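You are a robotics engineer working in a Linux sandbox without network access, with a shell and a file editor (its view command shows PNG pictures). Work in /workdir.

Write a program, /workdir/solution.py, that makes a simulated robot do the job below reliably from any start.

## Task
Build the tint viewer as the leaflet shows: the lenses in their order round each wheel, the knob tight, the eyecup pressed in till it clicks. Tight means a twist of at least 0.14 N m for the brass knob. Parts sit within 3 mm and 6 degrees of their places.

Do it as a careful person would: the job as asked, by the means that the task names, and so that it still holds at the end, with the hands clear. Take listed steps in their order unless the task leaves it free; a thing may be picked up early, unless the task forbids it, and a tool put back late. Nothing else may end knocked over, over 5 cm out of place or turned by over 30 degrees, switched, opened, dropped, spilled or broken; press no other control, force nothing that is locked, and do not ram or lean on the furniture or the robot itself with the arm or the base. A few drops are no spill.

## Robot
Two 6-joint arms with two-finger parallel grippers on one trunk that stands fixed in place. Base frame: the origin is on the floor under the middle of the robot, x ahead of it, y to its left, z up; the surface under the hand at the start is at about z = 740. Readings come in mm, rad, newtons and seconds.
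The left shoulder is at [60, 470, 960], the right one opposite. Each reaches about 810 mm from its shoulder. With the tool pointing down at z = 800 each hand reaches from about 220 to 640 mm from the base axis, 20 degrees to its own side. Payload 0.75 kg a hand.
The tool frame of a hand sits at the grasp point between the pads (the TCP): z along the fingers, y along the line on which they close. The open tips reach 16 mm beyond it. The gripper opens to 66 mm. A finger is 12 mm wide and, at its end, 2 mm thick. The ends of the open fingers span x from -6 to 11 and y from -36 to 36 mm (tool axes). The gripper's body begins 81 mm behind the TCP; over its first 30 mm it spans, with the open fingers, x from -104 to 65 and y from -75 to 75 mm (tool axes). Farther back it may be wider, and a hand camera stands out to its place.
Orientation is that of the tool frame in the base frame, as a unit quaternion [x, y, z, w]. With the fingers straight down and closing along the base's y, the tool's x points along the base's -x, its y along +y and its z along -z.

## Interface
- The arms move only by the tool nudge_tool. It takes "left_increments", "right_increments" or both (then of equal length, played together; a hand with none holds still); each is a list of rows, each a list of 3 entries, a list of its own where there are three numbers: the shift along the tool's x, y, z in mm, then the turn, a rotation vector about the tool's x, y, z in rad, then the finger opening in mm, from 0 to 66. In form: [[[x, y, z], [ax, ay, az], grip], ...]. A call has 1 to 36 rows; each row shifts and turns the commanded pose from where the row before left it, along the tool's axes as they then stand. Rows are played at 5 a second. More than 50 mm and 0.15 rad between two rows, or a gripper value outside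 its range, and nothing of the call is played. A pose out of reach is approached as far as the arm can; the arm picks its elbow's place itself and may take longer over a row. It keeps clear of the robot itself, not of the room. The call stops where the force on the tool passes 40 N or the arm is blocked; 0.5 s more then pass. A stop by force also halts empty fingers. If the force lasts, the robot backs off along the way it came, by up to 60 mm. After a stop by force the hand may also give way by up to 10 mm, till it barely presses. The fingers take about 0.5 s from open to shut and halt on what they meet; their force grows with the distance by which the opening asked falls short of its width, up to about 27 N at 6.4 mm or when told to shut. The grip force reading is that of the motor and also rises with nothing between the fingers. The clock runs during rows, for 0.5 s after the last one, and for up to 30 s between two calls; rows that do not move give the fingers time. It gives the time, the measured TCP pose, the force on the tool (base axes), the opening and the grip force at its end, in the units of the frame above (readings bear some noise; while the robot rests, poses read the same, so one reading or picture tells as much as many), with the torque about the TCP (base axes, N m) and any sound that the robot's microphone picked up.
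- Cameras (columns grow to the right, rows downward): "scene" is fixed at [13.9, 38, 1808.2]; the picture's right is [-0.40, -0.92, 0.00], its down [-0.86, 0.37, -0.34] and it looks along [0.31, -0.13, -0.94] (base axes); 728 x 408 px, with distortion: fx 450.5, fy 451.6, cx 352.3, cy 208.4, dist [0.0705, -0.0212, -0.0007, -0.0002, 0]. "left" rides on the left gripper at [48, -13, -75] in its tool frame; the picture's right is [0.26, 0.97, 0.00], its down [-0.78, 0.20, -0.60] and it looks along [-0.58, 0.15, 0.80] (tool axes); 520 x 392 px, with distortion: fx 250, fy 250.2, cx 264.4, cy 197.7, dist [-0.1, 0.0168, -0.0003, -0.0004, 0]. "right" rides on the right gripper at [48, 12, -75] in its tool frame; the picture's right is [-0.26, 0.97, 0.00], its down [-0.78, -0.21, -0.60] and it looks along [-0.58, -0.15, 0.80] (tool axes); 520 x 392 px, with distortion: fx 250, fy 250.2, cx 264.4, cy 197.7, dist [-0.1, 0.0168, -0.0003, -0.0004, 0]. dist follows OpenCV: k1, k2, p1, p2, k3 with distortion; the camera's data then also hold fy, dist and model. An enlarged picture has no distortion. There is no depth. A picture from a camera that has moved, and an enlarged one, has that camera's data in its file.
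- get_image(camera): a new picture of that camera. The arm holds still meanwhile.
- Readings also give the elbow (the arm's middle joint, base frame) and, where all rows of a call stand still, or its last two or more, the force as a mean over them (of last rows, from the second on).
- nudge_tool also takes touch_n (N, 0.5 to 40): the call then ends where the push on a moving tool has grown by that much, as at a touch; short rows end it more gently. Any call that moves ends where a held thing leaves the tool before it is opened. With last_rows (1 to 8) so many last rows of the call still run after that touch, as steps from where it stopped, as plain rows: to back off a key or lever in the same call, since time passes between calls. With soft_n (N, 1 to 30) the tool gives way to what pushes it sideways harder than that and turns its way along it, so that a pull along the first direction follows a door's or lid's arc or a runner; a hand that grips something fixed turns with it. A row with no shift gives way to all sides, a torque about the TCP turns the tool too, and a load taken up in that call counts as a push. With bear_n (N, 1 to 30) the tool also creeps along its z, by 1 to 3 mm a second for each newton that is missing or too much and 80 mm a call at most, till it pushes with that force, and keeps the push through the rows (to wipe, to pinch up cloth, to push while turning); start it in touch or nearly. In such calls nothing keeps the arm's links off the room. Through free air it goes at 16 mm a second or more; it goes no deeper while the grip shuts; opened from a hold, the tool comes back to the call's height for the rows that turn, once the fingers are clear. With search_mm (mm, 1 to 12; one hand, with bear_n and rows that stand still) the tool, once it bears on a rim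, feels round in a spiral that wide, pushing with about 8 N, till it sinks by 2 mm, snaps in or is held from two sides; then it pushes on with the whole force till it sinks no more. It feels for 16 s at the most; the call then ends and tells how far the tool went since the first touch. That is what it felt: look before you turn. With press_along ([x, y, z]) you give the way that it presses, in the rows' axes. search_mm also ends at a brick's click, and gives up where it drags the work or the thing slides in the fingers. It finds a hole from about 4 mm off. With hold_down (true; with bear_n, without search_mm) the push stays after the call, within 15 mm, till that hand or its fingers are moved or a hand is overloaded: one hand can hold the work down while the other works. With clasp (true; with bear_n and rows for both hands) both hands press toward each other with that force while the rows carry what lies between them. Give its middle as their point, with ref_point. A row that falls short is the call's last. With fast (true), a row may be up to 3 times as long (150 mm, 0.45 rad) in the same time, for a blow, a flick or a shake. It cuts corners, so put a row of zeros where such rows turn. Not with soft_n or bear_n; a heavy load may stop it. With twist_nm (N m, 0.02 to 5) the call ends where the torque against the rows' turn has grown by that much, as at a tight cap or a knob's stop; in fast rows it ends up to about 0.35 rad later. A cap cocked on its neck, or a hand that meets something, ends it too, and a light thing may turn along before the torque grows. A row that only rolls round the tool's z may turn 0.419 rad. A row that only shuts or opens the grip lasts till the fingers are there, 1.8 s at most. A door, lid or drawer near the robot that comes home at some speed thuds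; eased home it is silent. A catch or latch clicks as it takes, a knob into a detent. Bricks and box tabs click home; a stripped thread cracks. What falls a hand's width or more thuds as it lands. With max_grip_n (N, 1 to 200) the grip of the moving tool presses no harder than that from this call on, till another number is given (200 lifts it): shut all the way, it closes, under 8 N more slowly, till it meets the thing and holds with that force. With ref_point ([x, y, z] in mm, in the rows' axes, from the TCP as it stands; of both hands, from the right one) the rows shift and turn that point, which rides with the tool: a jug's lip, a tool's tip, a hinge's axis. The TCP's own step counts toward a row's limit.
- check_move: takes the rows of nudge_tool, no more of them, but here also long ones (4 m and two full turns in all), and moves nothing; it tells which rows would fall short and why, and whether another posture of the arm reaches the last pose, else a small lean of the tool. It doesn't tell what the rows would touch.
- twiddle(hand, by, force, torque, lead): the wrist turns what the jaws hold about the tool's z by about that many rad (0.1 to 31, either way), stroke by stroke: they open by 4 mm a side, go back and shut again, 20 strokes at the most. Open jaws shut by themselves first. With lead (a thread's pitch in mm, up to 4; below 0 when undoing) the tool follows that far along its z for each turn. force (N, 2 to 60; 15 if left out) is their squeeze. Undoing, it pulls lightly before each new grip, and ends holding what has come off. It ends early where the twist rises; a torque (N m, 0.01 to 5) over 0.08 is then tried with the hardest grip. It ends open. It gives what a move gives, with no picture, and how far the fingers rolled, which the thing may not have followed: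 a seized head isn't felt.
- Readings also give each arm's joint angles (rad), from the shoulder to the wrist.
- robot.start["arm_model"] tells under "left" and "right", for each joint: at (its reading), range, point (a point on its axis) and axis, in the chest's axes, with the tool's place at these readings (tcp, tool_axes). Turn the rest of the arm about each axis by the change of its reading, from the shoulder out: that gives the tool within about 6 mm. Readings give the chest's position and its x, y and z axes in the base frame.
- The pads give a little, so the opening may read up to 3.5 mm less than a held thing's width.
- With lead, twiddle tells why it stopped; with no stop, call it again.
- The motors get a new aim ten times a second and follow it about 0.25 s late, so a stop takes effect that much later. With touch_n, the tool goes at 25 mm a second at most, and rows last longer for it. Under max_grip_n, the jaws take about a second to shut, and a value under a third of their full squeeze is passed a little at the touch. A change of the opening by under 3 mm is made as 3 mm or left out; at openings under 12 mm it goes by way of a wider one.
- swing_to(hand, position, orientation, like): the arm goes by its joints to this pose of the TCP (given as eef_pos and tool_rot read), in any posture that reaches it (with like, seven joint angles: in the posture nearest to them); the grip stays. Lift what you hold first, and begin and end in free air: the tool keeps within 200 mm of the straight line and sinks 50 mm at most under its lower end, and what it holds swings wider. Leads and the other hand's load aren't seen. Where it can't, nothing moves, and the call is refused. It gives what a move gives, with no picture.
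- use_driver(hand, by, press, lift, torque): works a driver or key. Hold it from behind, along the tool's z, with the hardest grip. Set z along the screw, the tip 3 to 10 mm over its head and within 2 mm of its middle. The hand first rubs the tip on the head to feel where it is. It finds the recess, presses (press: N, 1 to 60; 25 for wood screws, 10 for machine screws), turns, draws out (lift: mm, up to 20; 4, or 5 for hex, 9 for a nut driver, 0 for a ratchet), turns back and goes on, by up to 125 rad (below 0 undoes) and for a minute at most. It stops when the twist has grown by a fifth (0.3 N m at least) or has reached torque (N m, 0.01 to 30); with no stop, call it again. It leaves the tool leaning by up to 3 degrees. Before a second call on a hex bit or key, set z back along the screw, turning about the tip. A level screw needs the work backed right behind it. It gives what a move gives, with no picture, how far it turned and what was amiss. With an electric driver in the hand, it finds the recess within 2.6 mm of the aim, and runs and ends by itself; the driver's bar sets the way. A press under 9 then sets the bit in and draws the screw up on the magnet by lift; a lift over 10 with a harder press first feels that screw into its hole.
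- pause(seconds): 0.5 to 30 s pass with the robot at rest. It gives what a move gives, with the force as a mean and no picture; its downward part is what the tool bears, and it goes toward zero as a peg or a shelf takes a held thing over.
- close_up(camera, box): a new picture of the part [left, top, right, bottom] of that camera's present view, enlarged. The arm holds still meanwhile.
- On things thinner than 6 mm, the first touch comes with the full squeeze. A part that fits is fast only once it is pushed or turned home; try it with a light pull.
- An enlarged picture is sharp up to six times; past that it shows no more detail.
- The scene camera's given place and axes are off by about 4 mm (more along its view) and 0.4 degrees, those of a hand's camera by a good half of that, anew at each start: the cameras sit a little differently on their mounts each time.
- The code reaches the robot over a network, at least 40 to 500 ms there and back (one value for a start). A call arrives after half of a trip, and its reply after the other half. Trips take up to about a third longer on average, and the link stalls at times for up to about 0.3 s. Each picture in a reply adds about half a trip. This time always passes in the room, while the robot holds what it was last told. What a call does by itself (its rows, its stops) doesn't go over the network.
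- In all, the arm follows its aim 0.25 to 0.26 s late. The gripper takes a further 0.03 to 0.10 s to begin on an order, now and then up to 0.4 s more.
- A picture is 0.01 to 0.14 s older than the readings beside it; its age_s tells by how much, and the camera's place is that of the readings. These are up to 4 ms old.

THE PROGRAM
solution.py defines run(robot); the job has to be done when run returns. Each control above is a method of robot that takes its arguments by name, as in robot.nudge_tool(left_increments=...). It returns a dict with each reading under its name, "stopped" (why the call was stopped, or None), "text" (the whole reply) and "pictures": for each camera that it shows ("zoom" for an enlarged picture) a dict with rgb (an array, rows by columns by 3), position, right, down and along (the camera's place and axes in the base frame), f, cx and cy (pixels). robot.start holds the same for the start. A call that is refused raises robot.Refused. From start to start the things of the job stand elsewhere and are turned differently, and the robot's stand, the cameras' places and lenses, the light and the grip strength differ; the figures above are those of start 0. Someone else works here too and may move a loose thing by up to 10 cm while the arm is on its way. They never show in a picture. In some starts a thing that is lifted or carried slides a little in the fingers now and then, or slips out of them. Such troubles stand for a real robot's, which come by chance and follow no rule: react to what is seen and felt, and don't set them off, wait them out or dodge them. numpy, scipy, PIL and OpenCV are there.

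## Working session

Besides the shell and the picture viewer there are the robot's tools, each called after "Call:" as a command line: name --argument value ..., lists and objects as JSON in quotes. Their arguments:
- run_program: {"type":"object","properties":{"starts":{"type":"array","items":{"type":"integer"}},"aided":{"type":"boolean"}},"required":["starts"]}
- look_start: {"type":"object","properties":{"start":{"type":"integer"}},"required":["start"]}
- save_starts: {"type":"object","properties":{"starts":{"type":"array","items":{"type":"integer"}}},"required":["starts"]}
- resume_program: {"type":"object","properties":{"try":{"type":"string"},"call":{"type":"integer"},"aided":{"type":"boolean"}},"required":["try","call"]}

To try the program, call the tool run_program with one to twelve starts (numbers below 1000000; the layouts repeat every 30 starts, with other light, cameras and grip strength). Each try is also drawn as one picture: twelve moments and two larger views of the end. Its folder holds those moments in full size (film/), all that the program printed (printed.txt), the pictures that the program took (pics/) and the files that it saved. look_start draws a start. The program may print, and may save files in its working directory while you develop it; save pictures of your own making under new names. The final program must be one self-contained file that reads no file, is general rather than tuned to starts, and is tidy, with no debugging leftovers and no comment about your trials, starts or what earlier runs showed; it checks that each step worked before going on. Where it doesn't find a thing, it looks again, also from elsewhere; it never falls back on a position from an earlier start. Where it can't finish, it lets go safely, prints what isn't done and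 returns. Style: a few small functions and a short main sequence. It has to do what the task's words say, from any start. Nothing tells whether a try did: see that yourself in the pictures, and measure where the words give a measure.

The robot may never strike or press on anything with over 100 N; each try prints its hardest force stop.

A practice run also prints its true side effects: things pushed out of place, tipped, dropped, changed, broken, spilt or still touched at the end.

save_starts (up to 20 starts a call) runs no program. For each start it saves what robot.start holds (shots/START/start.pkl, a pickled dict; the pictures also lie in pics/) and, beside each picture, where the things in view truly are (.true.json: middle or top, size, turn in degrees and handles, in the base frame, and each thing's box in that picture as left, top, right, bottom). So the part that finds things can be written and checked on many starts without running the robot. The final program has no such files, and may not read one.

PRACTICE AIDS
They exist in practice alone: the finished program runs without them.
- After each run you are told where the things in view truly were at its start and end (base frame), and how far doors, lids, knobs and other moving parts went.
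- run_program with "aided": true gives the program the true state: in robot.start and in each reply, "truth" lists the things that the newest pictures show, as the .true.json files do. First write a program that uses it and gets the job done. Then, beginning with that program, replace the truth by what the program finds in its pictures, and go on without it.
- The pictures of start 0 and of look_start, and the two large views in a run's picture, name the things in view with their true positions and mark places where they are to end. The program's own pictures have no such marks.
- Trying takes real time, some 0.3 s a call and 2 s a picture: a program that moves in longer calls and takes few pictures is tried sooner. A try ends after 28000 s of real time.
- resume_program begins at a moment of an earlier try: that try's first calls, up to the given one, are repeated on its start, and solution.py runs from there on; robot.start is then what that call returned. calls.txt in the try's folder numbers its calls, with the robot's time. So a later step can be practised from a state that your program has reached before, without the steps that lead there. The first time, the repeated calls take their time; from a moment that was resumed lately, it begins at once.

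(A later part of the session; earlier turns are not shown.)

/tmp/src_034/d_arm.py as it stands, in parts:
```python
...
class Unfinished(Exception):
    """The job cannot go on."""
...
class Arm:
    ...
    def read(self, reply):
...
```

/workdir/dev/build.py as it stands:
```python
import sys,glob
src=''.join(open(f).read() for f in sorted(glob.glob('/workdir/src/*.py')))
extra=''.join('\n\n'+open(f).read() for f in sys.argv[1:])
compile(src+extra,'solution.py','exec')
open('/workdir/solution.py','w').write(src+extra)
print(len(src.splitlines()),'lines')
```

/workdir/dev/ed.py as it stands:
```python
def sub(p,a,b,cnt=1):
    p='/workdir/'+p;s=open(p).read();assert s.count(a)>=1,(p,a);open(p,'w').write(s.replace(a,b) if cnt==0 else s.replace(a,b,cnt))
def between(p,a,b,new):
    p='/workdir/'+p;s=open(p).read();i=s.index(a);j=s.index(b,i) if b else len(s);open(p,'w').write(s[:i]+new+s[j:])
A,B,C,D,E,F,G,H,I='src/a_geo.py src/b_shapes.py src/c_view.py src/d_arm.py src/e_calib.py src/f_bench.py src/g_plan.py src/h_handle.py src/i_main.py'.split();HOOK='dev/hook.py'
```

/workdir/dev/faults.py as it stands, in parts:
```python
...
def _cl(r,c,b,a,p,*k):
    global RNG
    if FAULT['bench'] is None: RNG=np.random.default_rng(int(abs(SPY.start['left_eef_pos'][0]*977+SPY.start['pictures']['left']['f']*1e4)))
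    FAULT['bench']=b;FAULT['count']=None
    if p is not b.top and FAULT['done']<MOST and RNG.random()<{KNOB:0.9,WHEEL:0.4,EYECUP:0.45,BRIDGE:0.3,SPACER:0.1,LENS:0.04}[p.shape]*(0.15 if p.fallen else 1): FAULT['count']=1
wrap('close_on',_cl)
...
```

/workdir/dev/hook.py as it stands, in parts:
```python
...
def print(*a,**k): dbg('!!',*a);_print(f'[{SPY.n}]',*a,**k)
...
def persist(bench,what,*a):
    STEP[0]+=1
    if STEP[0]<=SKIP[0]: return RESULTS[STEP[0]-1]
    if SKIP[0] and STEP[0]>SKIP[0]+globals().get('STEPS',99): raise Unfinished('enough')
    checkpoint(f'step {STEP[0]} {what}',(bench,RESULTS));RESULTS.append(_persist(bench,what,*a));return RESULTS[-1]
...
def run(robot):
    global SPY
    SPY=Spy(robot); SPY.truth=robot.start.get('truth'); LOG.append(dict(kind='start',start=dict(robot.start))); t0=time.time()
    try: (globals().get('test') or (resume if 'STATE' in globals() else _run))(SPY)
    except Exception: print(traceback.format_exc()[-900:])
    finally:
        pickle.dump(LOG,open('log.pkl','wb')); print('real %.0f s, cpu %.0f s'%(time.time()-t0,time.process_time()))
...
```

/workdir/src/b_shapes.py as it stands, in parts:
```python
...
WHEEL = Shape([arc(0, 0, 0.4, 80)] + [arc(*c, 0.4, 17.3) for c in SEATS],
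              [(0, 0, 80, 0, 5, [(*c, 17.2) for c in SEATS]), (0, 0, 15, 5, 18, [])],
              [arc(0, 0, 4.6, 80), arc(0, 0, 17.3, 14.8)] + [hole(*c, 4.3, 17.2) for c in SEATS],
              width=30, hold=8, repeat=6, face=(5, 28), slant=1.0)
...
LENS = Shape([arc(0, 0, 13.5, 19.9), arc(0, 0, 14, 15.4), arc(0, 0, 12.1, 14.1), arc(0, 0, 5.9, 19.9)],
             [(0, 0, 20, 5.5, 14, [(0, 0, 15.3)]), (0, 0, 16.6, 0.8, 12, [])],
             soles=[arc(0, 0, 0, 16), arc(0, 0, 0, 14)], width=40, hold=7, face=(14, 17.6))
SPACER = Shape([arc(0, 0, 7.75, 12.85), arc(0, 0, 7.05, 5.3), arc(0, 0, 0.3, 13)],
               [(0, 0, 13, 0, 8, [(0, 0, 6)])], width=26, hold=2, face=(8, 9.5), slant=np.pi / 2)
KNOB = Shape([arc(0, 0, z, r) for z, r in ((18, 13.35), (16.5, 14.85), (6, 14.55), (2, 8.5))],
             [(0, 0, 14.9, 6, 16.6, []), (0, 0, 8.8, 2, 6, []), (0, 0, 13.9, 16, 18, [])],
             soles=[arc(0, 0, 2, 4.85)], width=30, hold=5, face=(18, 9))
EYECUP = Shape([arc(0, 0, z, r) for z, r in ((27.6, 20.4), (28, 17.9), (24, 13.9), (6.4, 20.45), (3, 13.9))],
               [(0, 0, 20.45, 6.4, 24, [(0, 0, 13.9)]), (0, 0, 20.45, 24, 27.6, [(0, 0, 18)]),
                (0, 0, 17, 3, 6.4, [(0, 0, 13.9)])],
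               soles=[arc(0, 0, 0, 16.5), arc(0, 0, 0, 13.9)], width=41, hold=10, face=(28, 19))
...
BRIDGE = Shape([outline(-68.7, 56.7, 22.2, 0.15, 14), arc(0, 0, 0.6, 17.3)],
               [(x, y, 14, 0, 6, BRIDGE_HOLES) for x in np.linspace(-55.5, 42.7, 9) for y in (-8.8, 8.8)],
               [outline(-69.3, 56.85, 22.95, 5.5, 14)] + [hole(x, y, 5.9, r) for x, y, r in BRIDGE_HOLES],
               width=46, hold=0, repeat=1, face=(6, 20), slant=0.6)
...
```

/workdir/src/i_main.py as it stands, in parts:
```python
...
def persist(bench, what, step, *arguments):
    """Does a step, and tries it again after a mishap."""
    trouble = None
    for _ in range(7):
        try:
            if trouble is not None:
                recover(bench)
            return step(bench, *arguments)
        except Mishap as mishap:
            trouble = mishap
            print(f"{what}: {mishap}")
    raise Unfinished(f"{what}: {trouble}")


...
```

```bash
cd /workdir && cut -c1-170 runs/035_start102/dbg.txt | head -50;  cut -c1-170 runs/038_start105/dbg.txt | grep -v roll | head -70
```

```text
[212 354s]   grip 10.0 gap 9.9 [ 0.8 -1.1  0. ] [-0.3 -0.2 -0. ]
[217 360s] == checkpoint step 6 wheel
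[220 367s] inspect WHEEL [328. -53. 763.] 0.46 
[220 367s] scan [334. -52. 745.] (0, True, 0.62)
[224 412s] inspect WHEEL [393. -90. 832.] 0.44 
[226 423s] inspect WHEEL [273. -60. 832.] 0.53 
[226 423s] scan [328. -53. 754.] (0, True, 0.62)
[230 469s] inspect WHEEL [393. -90. 832.] 0.5 
[232 480s] inspect WHEEL [273. -60. 832.] 0.65 
[237 514s]   confirm True 0.74
[237 514s] inspect WHEEL [344.   1. 812.] 0.74 + [375. -18. 805.] tilt 47.2
[237 514s] route left lean 0.3 facing 88 -45 from [375. -20. 803.] to [328. -53. 763.] 
[239 519s]   sight WHEEL [-1.   0.2 -0. ] [-0.   0.1 -0. ] 0.69
[245 527s]   settle 1 [-0.3 -0.2 -1.3] [-0.1  0.2  0.1]
[246 527s]   sight WHEEL [-0.4  0.3 -0.2] [-0. -0. -0.] 0.69
[247 530s]   grip 0 gap 29.0 [ 0.   0.1 -0. ] [ 0.  -0.   0.1]
[250 538s]   hold True [ 0.  -0.3 -0.1] [0.3 0.3 0. ] 0.79 gap 29.0
[251 538s]   work NONE post 0.0 wheel 0.0 [0.26]
[254 547s]   work [0.4 0.2 0.2] [0. 0. 0.] post 0.0 wheel 0.0 [0.8]
[258 560s]   work NONE post 0.0 wheel 0.0 [0.21]
[259 562s]   settle 0 [ 0.2  1.1 -0.5] [-0.2 -0.   0.2]
[268 573s]   lower 74>73.5(1.2) 68>67.6(0.9) 62>62.2(0.6) 56>56.6(0.8) 50>50.0(0.8) 44>44.4(1.0) 32>31.8(0.8) 20>20.5(0.8) 8>7.9(0.6) -2>1.4(0.9) | [-0.7 -0.5  1.4] [-0.2
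[269 574s]   grip 39 gap 38.9 [-0.1  0.  -0.5] [ 0.   0.  -0.1]
[272 577s]   sight WHEEL [-0.9 -0.4  1.3] [-0.  -0.   0.3] 0.79
[272 577s] == checkpoint step 7 green lens
[272 577s] route left lean 0.21 facing -45 -15 from [407. 141. 746.] to [383. -52. 764.] 
[274 582s]   sight LENS [-0.9  2.1 -0.4] [-0.  0.  0.] 0.94
[279 588s]   settle 0 [-0.2 -0.9 -0.4] [-0.2  0.  -0.2]
[280 588s]   sight LENS [-0.3 -0.1 -0.2] [-0.  0.  0.] 0.85
[281 590s]   grip 0 gap 38.3 [ 0.3  0.3 -0.2] [ 0.2 -0.1  0.1]
[284 596s]   hold True [-0.3 -0.2 -0.1] [ 0. -0. -0.] 0.87 gap 38.3
[285 596s]   work [-1.  -0.1  1.7] [0. 0. 0.] post 0.2 wheel 0.2 [0.61, 0.68]
[286 599s]   settle 0 [-0.6  0.1 -1.1] [ 0.1  0.3 -0. ]
[288 602s]   lower 9>7.9(0.6) 3>1.9(1.0) -2>-0.5(1.2) | [ 1.  -0.6 -0.5] [-0.1 -0.2 -0.1]
[289 603s]   grip 49 gap 49.3 [ 0.4 -1.1  0. ] [-0.4 -0.1 -0. ]
[292 606s]   sight LENS [ 0.6 -0.7 -0.3] [ 0. -0. -0.] 0.95
[292 606s] !! ll last):
  File "solution.py", line 1816, in run
    try: (globals().get('test') or (resume if 'STATE' in globals() else _run))(SPY)
         ~~~~~~~~~~~~~~~~~~~~~~~~~~~~~~~~~~~~~~~~~~~~~~~~~~~~~~~~~~~~~~~~~~~~~^^^^^
  File "solution.py", line 1811, in resume
    build(bench);clear_hands(bench)
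    ~~~~~^^^^^^^
  File "solution.py", line 1684, in build
    add_wheel(bench, 9, LOWER)
    ~~~~~~~~~^^^^^^^^^^^^^^^^^
  File "solution.py", line 1676, in add_wheel
    persist(bench, colour + " lens", fit, LENS, Seat(wheel, upright(*place, 0), 6), colour)
    ~~~~~~~^^^^^^^^^^^^^^^^^^^^^^^^^^^^^^^^^^^^^^^^^^^^^^^^^^^^^^^^^^^^^^^^^^^^^^^^^^^^^^^^
  File "solution.py", line 1806, in persist
[689 1315s]   grip 10.0 gap 10.1 [-0.   0.1  0. ] [ 0.  0. -0.]
[692 1320s] == checkpoint step 25 knob
[694 1321s] inspect KNOB [389. -51. 831.] 0.27 
[694 1321s] scan [402. -63. 745.] (0, True, 0.62)
[698 1338s] inspect KNOB [482. -79. 760.] 0.65 
[700 1345s] inspect KNOB [430. -95. 803.] 0.92 + [439. -94. 808.] tilt 41.7
[700 1345s] route right lean 0.6 facing 49 88 from [433. -95. 802.] to [389. -51. 831.] 
[702 1357s]   sight KNOB [-0.   0.8 -1.1] [ 0.1  0.  -0.1] 0.92
[710 1369s]   settle 3 [1.5 0.2 5.8] [ 0.8 -0.2  0.2]
[711 1369s]   sight KNOB [ 0.5  0.5 -0.6] [ 0.2  0.1 -0.2] 0.86
[711 1369s] !! knob: the fingers did not get round it
[717 1378s] route right lean 0.6 facing 13 88 from [434. -94. 800.] to [389. -51. 831.] 
[719 1385s]   sight KNOB [-0.5  1.4  1.5] [ 0.2  0.1 -0.2] 0.82
[728 1398s]   settle 3 [ 1.8  1.  16.1] [ 1.  -0.6  1.3]
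[729 1398s]   sight KNOB [ 1.7  0.4 -1.5] [ 0.4  0.1 -0.4] 0.88
[729 1398s] !! knob: the fingers did not get round it
[735 1407s] route right lean 0.6 facing 49 88 from [435. -92. 800.] to [389. -51. 831.] 
[737 1414s]   sight KNOB [ 0.2 -1.1  1.1] [-0.4 -0.1  0.3] 0.82
[745 1426s]   settle 3 [ 1.1 -0.   5.6] [ 0.7 -0.1  0.5]
[746 1426s]   sight KNOB [ 0.4  0.2 -1.7] [ 0.3  0.1 -0.3] 0.93
[746 1426s] !! knob: the fingers did not get round it
[752 1435s] route right lean 0.6 facing 13 88 from [435. -93. 799.] to [389. -51. 831.] 
[754 1442s]   sight KNOB [-0.4  1.1  1.5] [ 0.5  0.1 -0.5] 0.87
[759 1449s]   settle 0 [0.3 0.2 0.7] [ 0.1 -0.2 -0.1]
[760 1449s]   sight KNOB [ 0.2 -0.1 -0.8] [ 0.4  0.1 -0.3] 0.86
[761 1452s]   grip 0 gap 29.5 [-1.4  3.4 -0.3] [ 0.4 -0.2 -0.2]
[764 1459s]   hold True [-3.2  2.6 -0.6] [14.1 -1.8 -0.2] 0.72 gap 29.2
[764 1459s] !! knob: it has swung in the fingers
[769 1466s] route right lean 0.37 facing 89 43 from [384. -53. 862.] to [389. -51. 831.] 
[771 1469s]   hold True [ 0.5  0.2 -0.3] [ 0.  -0.1  0. ] 0.73 gap 29.2
[772 1469s]   work [-1.5 -3.6 -1.3] [ 0.   0.  -0.5] post 0.0 wheel 0.1 [0.58, 0.39]
[773 1473s]   settle 0 [-0.3  0.8  0.9] [-0.  -0.2  0.1]
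[776 1482s]   lower 9>9.9(0.9) 3>3.9(0.1) -2>3.7(0.4) W-2>-0.5(0.3) | [-0.  -0.3 -0.5] [-0.2  0.   0.4]
[777 1485s]   grip 39 gap 39.2 [ 0.5 -0.4  0.1] [-0.1 -0.2 -0.3]
[780 1488s]   sight KNOB [-0.7 -1.5  0.8] [ 0. -0.  0.] 0.87
[780 1488s] == checkpoint step 26 tightening the knob
[782 1490s]   work [0.1 0.4 0.5] [0.  0.  0.1] post 0.0 wheel 0.2 [0.55, 0.36]
[784 1495s]   sight KNOB [-0.2 -2.  -0.1] [ 0. -0.  0.] 0.88
[786 1498s]   settle 0 [0.1 0.1 1. ] [0.3 0.1 0. ]
[787 1500s]   grip 0 gap 29.2 [ 0.  -0.4 -1.6] [-0.1  0.1  0. ]
[789 1510s]   grip 42 gap 42.1 [ 0.2 -0.2 -0.1] [-0.  -0.  -0.5]
[791 1514s]   sight KNOB [-0.3  0.1 -1.3] [ 0. -0.  0.] 0.85
[792 1516s]   settle 0 [ 0.2 -0.4 -0.4] [-0.1 -0.  -0. ]
[793 1518s]   grip 0 gap 29.2 [-0.1  0.   0. ] [ 0.1 -0.1  0. ]
[795 1526s]   grip 42 gap 42.1 [ 0.1 -0.1 -0. ] [ 0.   0.  -0.2]
[797 1530s]   sight KNOB [-1.4 -1.2 -0.9] [ 0. -0.  0.] 0.87
[798 1532s]   settle 0 [ 0.5 -0.   0.1] [-0.  -0.1  0.1]
[799 1534s]   grip 0 gap 29.2 [-0.5 -0.5  0.1] [ 0. -0.  0.]
[801 1544s]   grip 42 gap 42.5 [ 0.1  0.5 -0.1] [ 0.1 -0.1  0. ]
[803 1548s]   sight KNOB [-0.3 -0.3 -0.9] [ 0. -0.  0.] 0.88
[804 1550s]   settle 0 [0.6 0.2 1. ] [ 0.1 -0.3  0.3]
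[805 1552s]   grip 0 gap 29.2 [ 0.1 -0.2 -0.3] [ 0.   0.1 -0.1]
[807 1559s]   grip 42 gap 42.5 [ 1.4  0.8 -0.5] [ 0.3 -0.4 -0.6]
[809 1563s]   sight KNOB [ 0.2  0.3 -1.2] [ 0. -0.  0.] 0.87
[810 1565s]   settle 0 [0.6 0.2 0. ] [-0.1 -0.1  0.1]
[811 1567s]   grip 0 gap 29.5 [-0.5 -0.7  0.1] [-0.   0.   0.4]
[813 1574s]   grip 42 gap 42.5 [ 0.5 -0.3 -0.1] [-0.1 -0.2 -0.1]
[815 1578s]   sight KNOB [-0.2 -0.2 -0.8] [-0. -0. -0.] 0.89
[816 1580s]   settle 0 [-0.5 -0.3 -1.1] [-0.1  0.1  0.3]
[817 1582s]   grip 0 gap 29.5 [ 0.1 -0.2 -0.1] [-0.2  0.2 -0.1]
[819 1590s]   grip 42 gap 42.5 [ 0.1 -0.2  0.1] [-0.1 -0.1 -0. ]
[821 1594s]   sight KNOB [ 0.1 -0.2 -1.3] [ 0. -0.  0.] 0.82
[822 1596s]   settle 0 [ 0.1 -0.2 -0.2] [-0.2  0.1  0.2]
[823 1598s]   grip 0 gap 29.5 [-0.3 -0.   1.2] [ 0.2 -0.2  0.1]
[825 1605s]   grip 42 gap 41.4 [ 0.5 -0.3 -0. ] [-0.1 -0.2  0. ]
[827 1609s]   sight KNOB [-0.  -0.  -0.9] [-0. -0.  0.] 0.86
[828 1611s]   settle 0 [ 0.3  0.3 -1.3] [-0.1  0.1  0.2]
[829 1613s]   grip 0 gap 29.2 [ 0.3 -0.2  0.2] [-0.1  0.1 -0. ]
[830 1615s]   STOP nudge_tool stopped in row 10 (right hand): the torque grew by the amount asked; the commanded pose is now the measured one
[830 1615s]   TEXT stopped in row 10 (right hand): the torque grew by the amount asked; the commanded pose is now the measured one ['stopped in row 10 (right hand)']
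```

```bash
cd /workdir && python3 - <<'EOF'
exec(open('/workdir/dev/ed.py').read())
sub(I,"    for _ in range(7):\n        try:","    for _ in range(10):\n        try:")
sub(HOOK,"raise Unfinished('enough')","raise SystemError('enough')")
sub(HOOK,"    except Exception: print(","    except SystemError: pass\n    except Exception: print(")
sub('dev/faults.py',"{KNOB:0.9,WHEEL:0.4,EYECUP:0.45,BRIDGE:0.3,SPACER:0.1,LENS:0.04}","{KNOB:0.9,WHEEL:0.45,EYECUP:0.4,BRIDGE:0.35,SPACER:0.1,LENS:0.04}")
EOF
python3 dev/build.py dev/hook.py dev/faults.py; rm -rf /tmp/src_039; cp -r src /tmp/src_039; df -h /workdir | tail -1
```

```text
1720 lines
/dev/vda        252G  4.7G   77G   6% /
```

Call:
run_program --starts '[120,121,123,124,126,128,130,132,133,135,137,139]'

```text
start 120: the program ran to its end; ended at 1432 s after 854 calls; force stops 0; side effects: none; picture: runs/039_start120/film.png
truly, at the start (base frame, mm): tint viewer base middle [463.0, -158.0, 787.0], turned -91.0 degrees; white spacer middle [289.0, 34.0, 755.0], turned -90.0 degrees; white spacer middle [359.0, 34.0, 755.0], turned -90.0 degrees; white spacer middle [289.0, -294.0, 755.0], turned -90.0 degrees; lens wheel middle [483.0, 180.0, 754.0], turned -90.0 degrees; red tint lens middle [357.0, -424.0, 752.0], turned -90.0 degrees; orange tint lens middle [271.0, 295.0, 747.0], turned -6.0 degrees; yellow tint lens middle [287.0, -356.0, 752.0], turned -90.0 degrees; green tint lens middle [357.0, 96.0, 752.0], turned -90.0 degrees; brown tint lens middle [287.0, 164.0, 752.0], turned -90.0 degrees; grey tint lens middle [413.0, -291.0, 752.0], turned -158.0 degrees; lens wheel middle [483.0, -440.0, 754.0], turned -90.0 degrees; blue tint lens middle [357.0, 232.0, 752.0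], turned -90.0 degrees; teal tint lens middle [269.0, -550.0, 749.0], turned 10.0 degrees; cream tint lens middle [357.0, 164.0, 752.0], turned -90.0 degrees; pink tint lens middle [356.0, -497.0, 752.0], turned -91.0 degrees
truly, at the end (base frame, mm): tint viewer base middle [300.0, -108.0, 787.0], turned -101.0 degrees; white spacer middle [281.0, -104.0, 760.0], turned -103.0 degrees; white spacer middle [281.0, -104.0, 786.0], turned -97.0 degrees; lens wheel middle [281.0, -104.0, 773.0], turned -102.0 degrees; orange tint lens middle [244.0, -144.0, 771.0], turned 89.0 degrees; yellow tint lens middle [298.0, -155.0, 771.0], turned -12.0 degrees; green tint lens middle [333.0, -114.0, 771.0], turned 5.0 degrees; brown tint lens middle [317.0, -64.0, 771.0], turned -131.0 degrees; grey tint lens middle [264.0, -52.0, 771.0], turned -95.0 degrees; lens wheel middle [280.0, -104.0, 799.0], turned -39.0 degrees; blue tint lens middle [227.0, -95.0, 797.0], turned -39.0 degrees; teal tint lens middle [246.0, -145.0, 797.0], turned 149.0 degrees; cream tint lens middle [299.0, -154.0, 797.0], turned -72.0 degrees; pink tint lens middle [334.0, -112.0, 797.0], turned 6.0 degrees; purple tint lens middle [315.0, -62.0, 797.0], turned -24.0 degrees; black tint lens middle [262.0, -53.0, 797.0], turned -96.0 degrees
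[663] bridge: (let go on purpose)
[715] knob: (let go on purpose)
[850] The tint viewer is built.
[854] real 2271 s, cpu 270 s

start 121: the program ran to its end; ended at 1820 s after 899 calls; force stops 0; side effects: none; picture: runs/039_start121/film.png
truly, at the start (base frame, mm): tint viewer base middle [460.0, -31.0, 787.0], turned 82.0 degrees; white spacer middle [339.0, 134.0, 755.0], turned -90.0 degrees; white spacer middle [409.0, 134.0, 755.0], turned -90.0 degrees; white spacer middle [339.0, -194.0, 755.0], turned -90.0 degrees; lens wheel middle [533.0, 280.0, 754.0], turned -90.0 degrees; red tint lens middle [407.0, -324.0, 752.0], turned -90.0 degrees; orange tint lens middle [337.0, 332.0, 752.0], turned -90.0 degrees; yellow tint lens middle [337.0, -256.0, 752.0], turned -90.0 degrees; green tint lens middle [407.0, 196.0, 752.0], turned -90.0 degrees; brown tint lens middle [337.0, 264.0, 752.0], turned -90.0 degrees; grey tint lens middle [407.0, -392.0, 752.0], turned -90.0 degrees; lens wheel middle [533.0, -340.0, 754.0], turned -90.0 degrees; blue tint lens middle [407.0, 332.0, 752.0], turned -90.0 degrees; teal tint lens middle [337.0, -392.0, 752.0], turned -90.0 degrees; cream tint lens middle [407.0, 264.0, 752.0], turned -90.0 degrees; pink tint lens middle [406.0, -217.0, 752.0], turned -12.0 degrees
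truly, at the end (base frame, mm): tint viewer base middle [360.0, -41.0, 787.0], turned 75.0 degrees; white spacer middle [379.0, -46.0, 786.0], turned -107.0 degrees; lens wheel middle [379.0, -46.0, 799.0], turned -105.0 degrees; orange tint lens middle [417.0, -8.0, 771.0], turned -77.0 degrees; yellow tint lens middle [365.0, 6.0, 771.0], turned -74.0 degrees; green tint lens middle [327.0, -32.0, 771.0], turned -91.0 degrees; brown tint lens middle [341.0, -84.0, 771.0], turned -116.0 degrees; grey tint lens middle [393.0, -98.0, 771.0], turned -45.0 degrees; lens wheel middle [379.0, -46.0, 773.0], turned -45.0 degrees; blue tint lens middle [431.0, -60.0, 797.0], turned -60.0 degrees; teal tint lens middle [417.0, -8.0, 797.0], turned 74.0 degrees; cream tint lens middle [365.0, 6.0, 797.0], turned -134.0 degrees; pink tint lens middle [327.0, -32.0, 797.0], turned -41.0 degrees; purple tint lens middle [341.0, -84.0, 797.0], turned -60.0 degrees; black tint lens middle [393.0, -98.0, 797.0], turned -45.0 degrees; blue bridge plate middle [334.0, -34.0, 819.0], turned 75.0 degrees
[248] brown lens: (let go on purpose)
[452] wheel: (let go on purpose)
[727] knob: (let go on purpose)
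[895] The tint viewer is built.
[899] real 2611 s, cpu 243 s

start 123: the program ran to its end; ended at 2194 s after 1042 calls; force stops 0; side effects: none; picture: runs/039_start123/film.png
truly, at the start (base frame, mm): tint viewer base middle [520.0, -66.0, 787.0], turned -84.0 degrees; white spacer middle [339.0, 84.0, 755.0], turned -90.0 degrees; white spacer middle [409.0, 84.0, 755.0], turned -90.0 degrees; white spacer middle [339.0, -244.0, 755.0], turned -90.0 degrees; lens wheel middle [533.0, 230.0, 754.0], turned -90.0 degrees; red tint lens middle [407.0, -374.0, 752.0], turned -90.0 degrees; orange tint lens middle [337.0, 282.0, 752.0], turned -90.0 degrees; yellow tint lens middle [337.0, -306.0, 752.0], turned -90.0 degrees; green tint lens middle [407.0, 146.0, 752.0], turned -90.0 degrees; brown tint lens middle [337.0, 214.0, 752.0], turned -90.0 degrees; grey tint lens middle [399.0, -452.0, 752.0], turned 118.0 degrees; lens wheel middle [533.0, -390.0, 754.0], turned -90.0 degrees; blue tint lens middle [407.0, 282.0, 752.0], turned -90.0 degrees; teal tint lens middle [337.0, -442.0, 752.0], turned -90.0 degrees; cream tint lens middle [407.0, 214.0, 752.0], turned -90.0 degrees; pink tint lens middle [407.0, -306.0, 752.0], turned -90.0 degrees
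truly, at the end (base frame, mm): tint viewer base middle [330.0, -42.0, 787.0], turned -101.0 degrees; white spacer middle [311.0, -38.0, 786.0], turned -101.0 degrees; white spacer middle [310.0, -37.0, 812.0], turned -93.0 degrees; lens wheel middle [311.0, -38.0, 773.0], turned -101.0 degrees; orange tint lens middle [275.0, -78.0, 771.0], turned -133.0 degrees; yellow tint lens middle [328.0, -89.0, 771.0], turned -25.0 degrees; green tint lens middle [363.0, -49.0, 771.0], turned -71.0 degrees; brown tint lens middle [347.0, 2.0, 771.0], turned -162.0 degrees; grey tint lens middle [294.0, 13.0, 771.0], turned 168.0 degrees; lens wheel middle [310.0, -37.0, 799.0], turned -43.0 degrees; blue tint lens middle [257.0, -25.0, 797.0], turned 38.0 degrees; cream tint lens middle [326.0, -89.0, 797.0], turned -102.0 degrees; pink tint lens middle [363.0, -50.0, 797.0], turned -105.0 degrees; purple tint lens middle [347.0, 2.0, 797.0], turned -43.0 degrees; black tint lens middle [294.0, 14.0, 797.0], turned -129.0 degrees; blue bridge plate middle [356.0, -47.0, 819.0], turned -101.0 degrees
[246] wheel: (let go on purpose)
[308] green lens: the fingers did not get round it
[486] wheel: (let go on purpose)
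[592] blue lens: it is not where it was
[616] blue lens: a lens has been moved
[782] knob: (let go on purpose)
[900] eyecup: (let go on purpose)
[1038] The tint viewer is built.
[1042] real 3318 s, cpu 534 s

start 124: the program ran to its end; ended at 1484 s after 916 calls; force stops 0; side effects: none; picture: runs/039_start124/film.png
truly, at the start (base frame, mm): tint viewer base middle [459.0, -62.0, 787.0], turned -98.0 degrees; white spacer middle [337.0, 91.0, 755.0], turned -90.0 degrees; white spacer middle [407.0, 91.0, 755.0], turned -90.0 degrees; white spacer middle [339.0, -244.0, 755.0], turned -90.0 degrees; lens wheel middle [531.0, 238.0, 754.0], turned -90.0 degrees; red tint lens middle [407.0, -374.0, 752.0], turned -90.0 degrees; orange tint lens middle [316.0, 293.0, 752.0], turned -180.0 degrees; yellow tint lens middle [337.0, -306.0, 752.0], turned -90.0 degrees; green tint lens middle [405.0, 153.0, 752.0], turned -90.0 degrees; brown tint lens middle [335.0, 221.0, 752.0], turned -90.0 degrees; grey tint lens middle [407.0, -442.0, 752.0], turned -90.0 degrees; lens wheel middle [533.0, -390.0, 754.0], turned -90.0 degrees; blue tint lens middle [405.0, 289.0, 752.0], turned -90.0 degrees; teal tint lens middle [321.0, -452.0, 752.0], turned 158.0 degrees; cream tint lens middle [405.0, 221.0, 752.0], turned -90.0 degrees; pink tint lens middle [407.0, -306.0, 752.0], turned -90.0 degrees
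truly, at the end (base frame, mm): tint viewer base middle [360.0, -49.0, 787.0], turned -97.0 degrees; white spacer middle [340.0, -47.0, 760.0], turned -111.0 degrees; white spacer middle [340.0, -46.0, 786.0], turned -114.0 degrees; lens wheel middle [341.0, -46.0, 773.0], turned -157.0 degrees; orange tint lens middle [308.0, -89.0, 771.0], turned -141.0 degrees; yellow tint lens middle [361.0, -96.0, 771.0], turned -23.0 degrees; green tint lens middle [394.0, -53.0, 771.0], turned -96.0 degrees; brown tint lens middle [373.0, -3.0, 771.0], turned -159.0 degrees; grey tint lens middle [320.0, 3.0, 771.0], turned 70.0 degrees; lens wheel middle [340.0, -46.0, 799.0], turned -37.0 degrees; blue tint lens middle [287.0, -39.0, 797.0], turned -38.0 degrees; teal tint lens middle [308.0, -89.0, 797.0], turned -140.0 degrees; cream tint lens middle [362.0, -96.0, 797.0], turned 174.0 degrees; pink tint lens middle [394.0, -53.0, 797.0], turned -96.0 degrees; purple tint lens middle [373.0, -3.0, 797.0], turned -37.0 degrees; black tint lens middle [320.0, 3.0, 797.0], turned -96.0 degrees
[208] wheel: (let go on purpose)
[316] grey lens: (let go on purpose)
[604] teal lens: (let go on purpose)
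[746] knob: (let go on purpose)
[770] knob: the fingers did not get round it
[787] knob: the fingers did not get round it
[912] The tint viewer is built.
[916] real 2116 s, cpu 226 s

start 126: the program ran to its end; ended at 1477 s after 801 calls; force stops 0; side effects: none; picture: runs/039_start126/film.png
truly, at the start (base frame, mm): tint viewer base middle [448.0, 49.0, 787.0], turned -87.0 degrees; white spacer middle [339.0, 234.0, 755.0], turned -90.0 degrees; white spacer middle [409.0, 234.0, 755.0], turned -90.0 degrees; white spacer middle [339.0, -94.0, 755.0], turned -90.0 degrees; lens wheel middle [533.0, 380.0, 754.0], turned -90.0 degrees; red tint lens middle [407.0, -224.0, 752.0], turned -90.0 degrees; orange tint lens middle [337.0, 307.0, 752.0], turned -94.0 degrees; yellow tint lens middle [337.0, -156.0, 752.0], turned -90.0 degrees; green tint lens middle [407.0, 296.0, 752.0], turned -90.0 degrees; brown tint lens middle [337.0, 364.0, 752.0], turned -90.0 degrees; grey tint lens middle [407.0, -292.0, 752.0], turned -90.0 degrees; lens wheel middle [533.0, -240.0, 754.0], turned -90.0 degrees; blue tint lens middle [407.0, 432.0, 752.0], turned -90.0 degrees; teal tint lens middle [319.0, -299.0, 752.0], turned 3.0 degrees; cream tint lens middle [407.0, 364.0, 752.0], turned -90.0 degrees; pink tint lens middle [407.0, -156.0, 752.0], turned -90.0 degrees
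truly, at the end (base frame, mm): tint viewer base middle [351.0, 45.0, 787.0], turned -91.0 degrees; white spacer middle [332.0, 45.0, 812.0], turned -96.0 degrees; lens wheel middle [332.0, 45.0, 799.0], turned -151.0 degrees; orange tint lens middle [304.0, -1.0, 771.0], turned -156.0 degrees; yellow tint lens middle [358.0, -1.0, 771.0], turned -32.0 degrees; green tint lens middle [385.0, 45.0, 771.0], turned -91.0 degrees; brown tint lens middle [359.0, 92.0, 771.0], turned 180.0 degrees; grey tint lens middle [305.0, 93.0, 771.0], turned -87.0 degrees; lens wheel middle [331.0, 46.0, 773.0], turned -31.0 degrees; blue tint lens middle [277.0, 46.0, 797.0], turned -14.0 degrees; teal tint lens middle [304.0, -1.0, 797.0], turned -178.0 degrees; cream tint lens middle [358.0, -2.0, 797.0], turned -179.0 degrees; pink tint lens middle [386.0, 44.0, 797.0], turned -106.0 degrees; purple tint lens middle [359.0, 91.0, 797.0], turned -120.0 degrees; black tint lens middle [305.0, 92.0, 797.0], turned 96.0 degrees; blue bridge plate middle [378.0, 45.0, 819.0], turned -91.0 degrees
[553] spacer: (let go on purpose)
[644] knob: (let go on purpose)
[797] The tint viewer is built.
[801] real 2017 s, cpu 152 s

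start 128: the program ran to its end; ended at 2091 s after 946 calls; force stops 0; side effects: none; picture: runs/039_start128/film.png
truly, at the start (base frame, mm): tint viewer base middle [475.0, -73.0, 787.0], turned -77.0 degrees; white spacer middle [332.0, 96.0, 755.0], turned -92.0 degrees; white spacer middle [402.0, 94.0, 755.0], turned -92.0 degrees; white spacer middle [339.0, -244.0, 755.0], turned -90.0 degrees; lens wheel middle [530.0, 237.0, 754.0], turned -92.0 degrees; orange tint lens middle [335.0, 294.0, 752.0], turned -92.0 degrees; yellow tint lens middle [337.0, -306.0, 752.0], turned -90.0 degrees; green tint lens middle [401.0, 156.0, 752.0], turned -92.0 degrees; brown tint lens middle [333.0, 226.0, 752.0], turned -92.0 degrees; grey tint lens middle [390.0, -454.0, 752.0], turned -179.0 degrees; lens wheel middle [533.0, -390.0, 754.0], turned -90.0 degrees; blue tint lens middle [405.0, 292.0, 752.0], turned -92.0 degrees; teal tint lens middle [337.0, -442.0, 752.0], turned -90.0 degrees; cream tint lens middle [403.0, 224.0, 752.0], turned -92.0 degrees; pink tint lens middle [407.0, -306.0, 752.0], turned -90.0 degrees; purple tint lens middle [316.0, -385.0, 752.0], turned -176.0 degrees
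truly, at the end (base frame, mm): tint viewer base middle [361.0, -53.0, 787.0], turned -84.0 degrees; white spacer middle [342.0, -55.0, 760.0], turned -86.0 degrees; white spacer middle [342.0, -55.0, 786.0], turned -107.0 degrees; lens wheel middle [342.0, -55.0, 773.0], turned -145.0 degrees; orange tint lens middle [319.0, -103.0, 771.0], turned 105.0 degrees; yellow tint lens middle [372.0, -98.0, 771.0], turned -10.0 degrees; green tint lens middle [395.0, -50.0, 771.0], turned -85.0 degrees; brown tint lens middle [365.0, -6.0, 771.0], turned -152.0 degrees; grey tint lens middle [309.0, -11.0, 774.0], turned -144.0 degrees; lens wheel middle [342.0, -55.0, 799.0], turned 97.0 degrees; blue tint lens middle [288.0, -61.0, 797.0], turned -176.0 degrees; cream tint lens middle [374.0, -98.0, 797.0], turned -174.0 degrees; pink tint lens middle [395.0, -48.0, 797.0], turned -83.0 degrees; purple tint lens middle [364.0, -5.0, 797.0], turned -92.0 degrees; black tint lens middle [310.0, -11.0, 797.0], turned -101.0 degrees; blue bridge plate middle [388.0, -50.0, 819.0], turned -84.0 degrees
[238] green lens: it is not where it was
[471] wheel: (let go on purpose)
[804] knob: (let go on purpose)
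[942] The tint viewer is built.
[946] real 3513 s, cpu 683 s

start 130: the program ran to its end; ended at 2094 s after 988 calls; force stops 0; side effects: none; picture: runs/039_start130/film.png
truly, at the start (base frame, mm): tint viewer base middle [426.0, 21.0, 787.0], turned -179.0 degrees; white spacer middle [289.0, 184.0, 755.0], turned -90.0 degrees; white spacer middle [359.0, 184.0, 755.0], turned -90.0 degrees; white spacer middle [289.0, -144.0, 755.0], turned -90.0 degrees; lens wheel middle [483.0, 330.0, 754.0], turned -90.0 degrees; red tint lens middle [357.0, -274.0, 752.0], turned -90.0 degrees; orange tint lens middle [343.0, 444.0, 747.0], turned -8.0 degrees; yellow tint lens middle [287.0, -206.0, 752.0], turned -90.0 degrees; green tint lens middle [357.0, 246.0, 752.0], turned -90.0 degrees; brown tint lens middle [271.0, 322.0, 752.0], turned 53.0 degrees; grey tint lens middle [357.0, -342.0, 752.0], turned -90.0 degrees; lens wheel middle [483.0, -290.0, 754.0], turned -90.0 degrees; blue tint lens middle [357.0, 382.0, 752.0], turned -90.0 degrees; teal tint lens middle [281.0, -355.0, 752.0], turned 7.0 degrees; cream tint lens middle [357.0, 314.0, 752.0], turned -90.0 degrees; pink tint lens middle [357.0, -206.0, 752.0], turned -90.0 degrees
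truly, at the end (base frame, mm): tint viewer base middle [324.0, -1.0, 787.0], turned -164.0 degrees; white spacer middle [318.0, 18.0, 812.0], turned -111.0 degrees; lens wheel middle [318.0, 18.0, 799.0], turned -103.0 degrees; orange tint lens middle [265.0, 30.0, 774.0], turned 63.0 degrees; yellow tint lens middle [279.0, -22.0, 774.0], turned -94.0 degrees; green tint lens middle [333.0, -34.0, 771.0], turned -104.0 degrees; grey tint lens middle [355.0, 57.0, 771.0], turned 49.0 degrees; lens wheel middle [318.0, 18.0, 773.0], turned 16.0 degrees; blue tint lens middle [302.0, 70.0, 797.0], turned -93.0 degrees; teal tint lens middle [266.0, 31.0, 797.0], turned 137.0 degrees; cream tint lens middle [281.0, -21.0, 797.0], turned -13.0 degrees; pink tint lens middle [333.0, -33.0, 797.0], turned -57.0 degrees; purple tint lens middle [370.0, 6.0, 797.0], turned -100.0 degrees; black tint lens middle [355.0, 57.0, 797.0], turned -51.0 degrees; blue bridge plate middle [331.0, -27.0, 819.0], turned -164.0 degrees; brass knob middle [318.0, 18.0, 831.0], turned -111.0 degrees
[215] wheel: (let go on purpose)
[435] wheel: (let go on purpose)
[573] teal lens: (let go on purpose)
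[805] eyecup: (let go on purpose)
[937] eyecup: it does not go down
[984] The tint viewer is built.
[988] real 3240 s, cpu 516 s

start 132: the program ran to its end; ended at 1792 s after 975 calls; force stops 0; side effects: none; picture: runs/039_start132/film.png
truly, at the start (base frame, mm): tint viewer base middle [505.0, -57.0, 787.0], turned -91.0 degrees; white spacer middle [339.0, 84.0, 755.0], turned -90.0 degrees; white spacer middle [409.0, 84.0, 755.0], turned -90.0 degrees; white spacer middle [339.0, -244.0, 755.0], turned -90.0 degrees; lens wheel middle [533.0, 230.0, 754.0], turned -90.0 degrees; red tint lens middle [407.0, -374.0, 752.0], turned -90.0 degrees; orange tint lens middle [337.0, 282.0, 752.0], turned -90.0 degrees; yellow tint lens middle [337.0, -306.0, 752.0], turned -90.0 degrees; green tint lens middle [407.0, 146.0, 752.0], turned -90.0 degrees; brown tint lens middle [337.0, 214.0, 752.0], turned -90.0 degrees; grey tint lens middle [407.0, -442.0, 752.0], turned -90.0 degrees; lens wheel middle [533.0, -390.0, 754.0], turned -90.0 degrees; blue tint lens middle [407.0, 282.0, 752.0], turned -90.0 degrees; teal tint lens middle [315.0, -451.0, 752.0], turned 93.0 degrees; cream tint lens middle [407.0, 214.0, 752.0], turned -90.0 degrees; pink tint lens middle [407.0, -306.0, 752.0], turned -90.0 degrees
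truly, at the end (base frame, mm): tint viewer base middle [349.0, -41.0, 787.0], turned -89.0 degrees; white spacer middle [329.0, -41.0, 760.0], turned -105.0 degrees; white spacer middle [329.0, -41.0, 786.0], turned -100.0 degrees; white spacer middle [329.0, -41.0, 812.0], turned -78.0 degrees; lens wheel middle [329.0, -41.0, 773.0], turned 151.0 degrees; orange tint lens middle [303.0, -89.0, 771.0], turned 122.0 degrees; yellow tint lens middle [357.0, -88.0, 771.0], turned 4.0 degrees; green tint lens middle [383.0, -41.0, 771.0], turned 145.0 degrees; brown tint lens middle [355.0, 6.0, 771.0], turned -147.0 degrees; grey tint lens middle [301.0, 5.0, 771.0], turned 61.0 degrees; lens wheel middle [329.0, -41.0, 799.0], turned -29.0 degrees; blue tint lens middle [275.0, -42.0, 797.0], turned -31.0 degrees; teal tint lens middle [303.0, -88.0, 797.0], turned 78.0 degrees; cream tint lens middle [357.0, -87.0, 797.0], turned -58.0 degrees; pink tint lens middle [382.0, -40.0, 797.0], turned -93.0 degrees; purple tint lens middle [354.0, 6.0, 797.0], turned -36.0 degrees
[226] wheel: (let go on purpose)
[289] green lens: (let go on purpose)
[458] yellow lens: it is not where it was
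[761] bridge: (let go on purpose)
[813] knob: it is not where it was
[834] knob: the fingers did not get hold of it
[850] knob: the fingers did not get hold of it
[971] The tint viewer is built.
[975] real 2838 s, cpu 370 s

start 133: the program ran to its end; ended at 1804 s after 908 calls; force stops 0; side effects: none; picture: runs/039_start133/film.png
truly, at the start (base frame, mm): tint viewer base middle [500.0, 23.0, 787.0], turned -84.0 degrees; white spacer middle [339.0, 184.0, 755.0], turned -90.0 degrees; white spacer middle [409.0, 184.0, 755.0], turned -90.0 degrees; white spacer middle [339.0, -144.0, 755.0], turned -90.0 degrees; lens wheel middle [533.0, 330.0, 754.0], turned -90.0 degrees; red tint lens middle [407.0, -274.0, 752.0], turned -90.0 degrees; orange tint lens middle [337.0, 382.0, 752.0], turned -90.0 degrees; yellow tint lens middle [316.0, -206.0, 752.0], turned 4.0 degrees; green tint lens middle [413.0, 256.0, 752.0], turned 173.0 degrees; brown tint lens middle [337.0, 314.0, 752.0], turned -90.0 degrees; grey tint lens middle [401.0, -328.0, 752.0], turned -2.0 degrees; lens wheel middle [533.0, -290.0, 754.0], turned -90.0 degrees; blue tint lens middle [407.0, 382.0, 752.0], turned -90.0 degrees; teal tint lens middle [337.0, -342.0, 752.0], turned -90.0 degrees; cream tint lens middle [407.0, 314.0, 752.0], turned -90.0 degrees; pink tint lens middle [378.0, -202.0, 752.0], turned 92.0 degrees
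truly, at the end (base frame, mm): tint viewer base middle [354.0, 19.0, 787.0], turned -87.0 degrees; white spacer middle [334.0, 18.0, 786.0], turned -97.0 degrees; white spacer middle [335.0, 18.0, 812.0], turned -105.0 degrees; lens wheel middle [335.0, 18.0, 799.0], turned -147.0 degrees; orange tint lens middle [309.0, -30.0, 771.0], turned -102.0 degrees; yellow tint lens middle [363.0, -27.0, 771.0], turned 156.0 degrees; green tint lens middle [388.0, 21.0, 771.0], turned 177.0 degrees; brown tint lens middle [360.0, 66.0, 771.0], turned -163.0 degrees; grey tint lens middle [306.0, 64.0, 771.0], turned 49.0 degrees; lens wheel middle [334.0, 18.0, 773.0], turned -28.0 degrees; blue tint lens middle [280.0, 15.0, 797.0], turned -177.0 degrees; teal tint lens middle [310.0, -30.0, 797.0], turned -31.0 degrees; cream tint lens middle [364.0, -28.0, 797.0], turned -163.0 degrees; pink tint lens middle [389.0, 20.0, 797.0], turned -19.0 degrees; purple tint lens middle [359.0, 66.0, 797.0], turned 79.0 degrees; black tint lens middle [305.0, 63.0, 797.0], turned -154.0 degrees
[194] wheel: it is not where it was
[287] grey lens: it is not where it was
[322] grey lens: a lens has been moved
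[366] grey lens: a lens has been moved
[753] knob: it is not where it was
[856] eyecup: it is not where it was
[904] The tint viewer is built.
[908] real 2795 s, cpu 340 s

start 135: the program ran to its end; ended at 2440 s after 1134 calls; force stops 0; side effects: none; picture: runs/039_start135/film.png
truly, at the start (base frame, mm): tint viewer base middle [480.0, -27.0, 787.0], turned -96.0 degrees; white spacer middle [389.0, 134.0, 755.0], turned -90.0 degrees; white spacer middle [459.0, 134.0, 755.0], turned -90.0 degrees; white spacer middle [389.0, -194.0, 755.0], turned -90.0 degrees; lens wheel middle [583.0, 280.0, 754.0], turned -90.0 degrees; red tint lens middle [449.0, -202.0, 752.0], turned -176.0 degrees; orange tint lens middle [387.0, 332.0, 752.0], turned -90.0 degrees; yellow tint lens middle [387.0, -256.0, 752.0], turned -90.0 degrees; green tint lens middle [457.0, 196.0, 752.0], turned -90.0 degrees; brown tint lens middle [389.0, 273.0, 752.0], turned -92.0 degrees; grey tint lens middle [457.0, -392.0, 752.0], turned -90.0 degrees; lens wheel middle [583.0, -340.0, 754.0], turned -90.0 degrees; blue tint lens middle [457.0, 332.0, 752.0], turned -90.0 degrees; teal tint lens middle [387.0, -392.0, 752.0], turned -90.0 degrees; cream tint lens middle [457.0, 264.0, 752.0], turned -90.0 degrees; pink tint lens middle [457.0, -256.0, 752.0], turned -90.0 degrees
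truly, at the end (base frame, mm): tint viewer base middle [408.0, -53.0, 787.0], turned -94.0 degrees; white spacer middle [388.0, -52.0, 786.0], turned -111.0 degrees; white spacer middle [388.0, -52.0, 812.0], turned -99.0 degrees; white spacer middle [389.0, -52.0, 760.0], turned -81.0 degrees; lens wheel middle [388.0, -52.0, 799.0], turned -153.0 degrees; red tint lens middle [335.0, -48.0, 771.0], turned 143.0 degrees; orange tint lens middle [358.0, -97.0, 771.0], turned 71.0 degrees; yellow tint lens middle [411.0, -101.0, 771.0], turned 7.0 degrees; green tint lens middle [442.0, -57.0, 771.0], turned -127.0 degrees; brown tint lens middle [419.0, -8.0, 771.0], turned 128.0 degrees; grey tint lens middle [366.0, -4.0, 771.0], turned 71.0 degrees; lens wheel middle [388.0, -52.0, 773.0], turned -35.0 degrees; blue tint lens middle [334.0, -48.0, 797.0], turned -19.0 degrees; teal tint lens middle [359.0, -97.0, 797.0], turned -51.0 degrees; cream tint lens middle [413.0, -100.0, 797.0], turned 178.0 degrees; pink tint lens middle [442.0, -55.0, 797.0], turned -94.0 degrees
[213] wheel: (let go on purpose)
[371] yellow lens: it is not where it was
[400] yellow lens: a lens has been moved
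[474] spacer: (let go on purpose)
[778] bridge: (let go on purpose)
[831] knob: (let go on purpose)
[942] eyecup: (let go on purpose)
[1009] eyecup: (let go on purpose)
[1130] The tint viewer is built.
[1134] real 3641 s, cpu 704 s

start 137: the program ran to its end; ended at 1841 s after 925 calls; force stops 0; side effects: none; picture: runs/039_start137/film.png
truly, at the start (base frame, mm): tint viewer base middle [495.0, -15.0, 787.0], turned 82.0 degrees; white spacer middle [389.0, 134.0, 755.0], turned -90.0 degrees; white spacer middle [459.0, 134.0, 755.0], turned -90.0 degrees; white spacer middle [388.0, -203.0, 755.0], turned -89.0 degrees; lens wheel middle [583.0, 280.0, 754.0], turned -90.0 degrees; red tint lens middle [457.0, -332.0, 752.0], turned -89.0 degrees; orange tint lens middle [386.0, 392.0, 749.0], turned -145.0 degrees; yellow tint lens middle [386.0, -265.0, 752.0], turned -89.0 degrees; green tint lens middle [457.0, 196.0, 752.0], turned -90.0 degrees; brown tint lens middle [379.0, 279.0, 752.0], turned -162.0 degrees; grey tint lens middle [458.0, -400.0, 752.0], turned -89.0 degrees; lens wheel middle [583.0, -347.0, 754.0], turned -89.0 degrees; blue tint lens middle [457.0, 332.0, 752.0], turned -90.0 degrees; teal tint lens middle [388.0, -401.0, 752.0], turned -89.0 degrees; cream tint lens middle [457.0, 264.0, 752.0], turned -90.0 degrees; pink tint lens middle [456.0, -264.0, 752.0], turned -89.0 degrees
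truly, at the end (base frame, mm): tint viewer base middle [422.0, -50.0, 787.0], turned 62.0 degrees; white spacer middle [440.0, -59.0, 812.0], turned -66.0 degrees; white spacer middle [440.0, -59.0, 760.0], turned -57.0 degrees; white spacer middle [440.0, -59.0, 786.0], turned -102.0 degrees; lens wheel middle [440.0, -59.0, 799.0], turned -118.0 degrees; orange tint lens middle [485.0, -30.0, 771.0], turned -90.0 degrees; yellow tint lens middle [437.0, -5.0, 771.0], turned 4.0 degrees; green tint lens middle [392.0, -34.0, 771.0], turned -118.0 degrees; brown tint lens middle [394.0, -89.0, 771.0], turned -54.0 degrees; grey tint lens middle [442.0, -113.0, 771.0], turned 3.0 degrees; lens wheel middle [440.0, -59.0, 773.0], turned -57.0 degrees; blue tint lens middle [488.0, -84.0, 797.0], turned 139.0 degrees; teal tint lens middle [486.0, -31.0, 797.0], turned -163.0 degrees; cream tint lens middle [438.0, -5.0, 797.0], turned -135.0 degrees; pink tint lens middle [392.0, -33.0, 797.0], turned -133.0 degrees; purple tint lens middle [394.0, -88.0, 797.0], turned -59.0 degrees
[369] orange lens: (let go on purpose)
[732] knob: (let go on purpose)
[803] knob: it does not go down
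[921] The tint viewer is built.
[925] real 2653 s, cpu 214 s

start 139: the program ran to its end; ended at 1683 s after 919 calls; force stops 0; side effects: none; picture: runs/039_start139/film.png
truly, at the start (base frame, mm): tint viewer base middle [550.0, -20.0, 787.0], turned -86.0 degrees; white spacer middle [389.0, 134.0, 755.0], turned -90.0 degrees; white spacer middle [459.0, 134.0, 755.0], turned -90.0 degrees; white spacer middle [386.0, -195.0, 755.0], turned -88.0 degrees; lens wheel middle [583.0, 280.0, 754.0], turned -90.0 degrees; red tint lens middle [459.0, -322.0, 752.0], turned -88.0 degrees; orange tint lens middle [387.0, 332.0, 752.0], turned -90.0 degrees; yellow tint lens middle [386.0, -257.0, 752.0], turned -88.0 degrees; green tint lens middle [457.0, 196.0, 752.0], turned -90.0 degrees; brown tint lens middle [369.0, 266.0, 752.0], turned 20.0 degrees; grey tint lens middle [462.0, -390.0, 752.0], turned -88.0 degrees; lens wheel middle [585.0, -333.0, 754.0], turned -88.0 degrees; blue tint lens middle [457.0, 332.0, 752.0], turned -90.0 degrees; teal tint lens middle [371.0, -408.0, 752.0], turned -136.0 degrees; cream tint lens middle [449.0, 257.0, 752.0], turned 128.0 degrees; pink tint lens middle [456.0, -254.0, 752.0], turned -88.0 degrees
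truly, at the end (base frame, mm): tint viewer base middle [399.0, -53.0, 787.0], turned -87.0 degrees; white spacer middle [379.0, -54.0, 786.0], turned -129.0 degrees; lens wheel middle [379.0, -54.0, 799.0], turned -146.0 degrees; orange tint lens middle [354.0, -102.0, 771.0], turned 77.0 degrees; yellow tint lens middle [408.0, -99.0, 771.0], turned -10.0 degrees; green tint lens middle [433.0, -51.0, 771.0], turned -11.0 degrees; brown tint lens middle [404.0, -6.0, 771.0], turned -63.0 degrees; grey tint lens middle [349.0, -9.0, 771.0], turned 136.0 degrees; lens wheel middle [379.0, -54.0, 773.0], turned 93.0 degrees; blue tint lens middle [324.0, -59.0, 797.0], turned -28.0 degrees; teal tint lens middle [355.0, -103.0, 797.0], turned -147.0 degrees; cream tint lens middle [409.0, -99.0, 797.0], turned 163.0 degrees; pink tint lens middle [432.0, -50.0, 797.0], turned -84.0 degrees; purple tint lens middle [401.0, -6.0, 797.0], turned -33.0 degrees; black tint lens middle [348.0, -10.0, 797.0], turned -115.0 degrees; blue bridge plate middle [425.0, -52.0, 819.0], turned -87.0 degrees
[206] wheel: (let go on purpose)
[317] grey lens: (let go on purpose)
[479] wheel: (let go on purpose)
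[704] bridge: the left arm stopped: stopped in row 9 (left hand): the held thing left the tool; the commanded pose is now the measured one
[732] bridge: the fingers did not get round it
[776] knob: (let go on purpose)
[915] The tint viewer is built.
[919] real 2856 s, cpu 391 s
```

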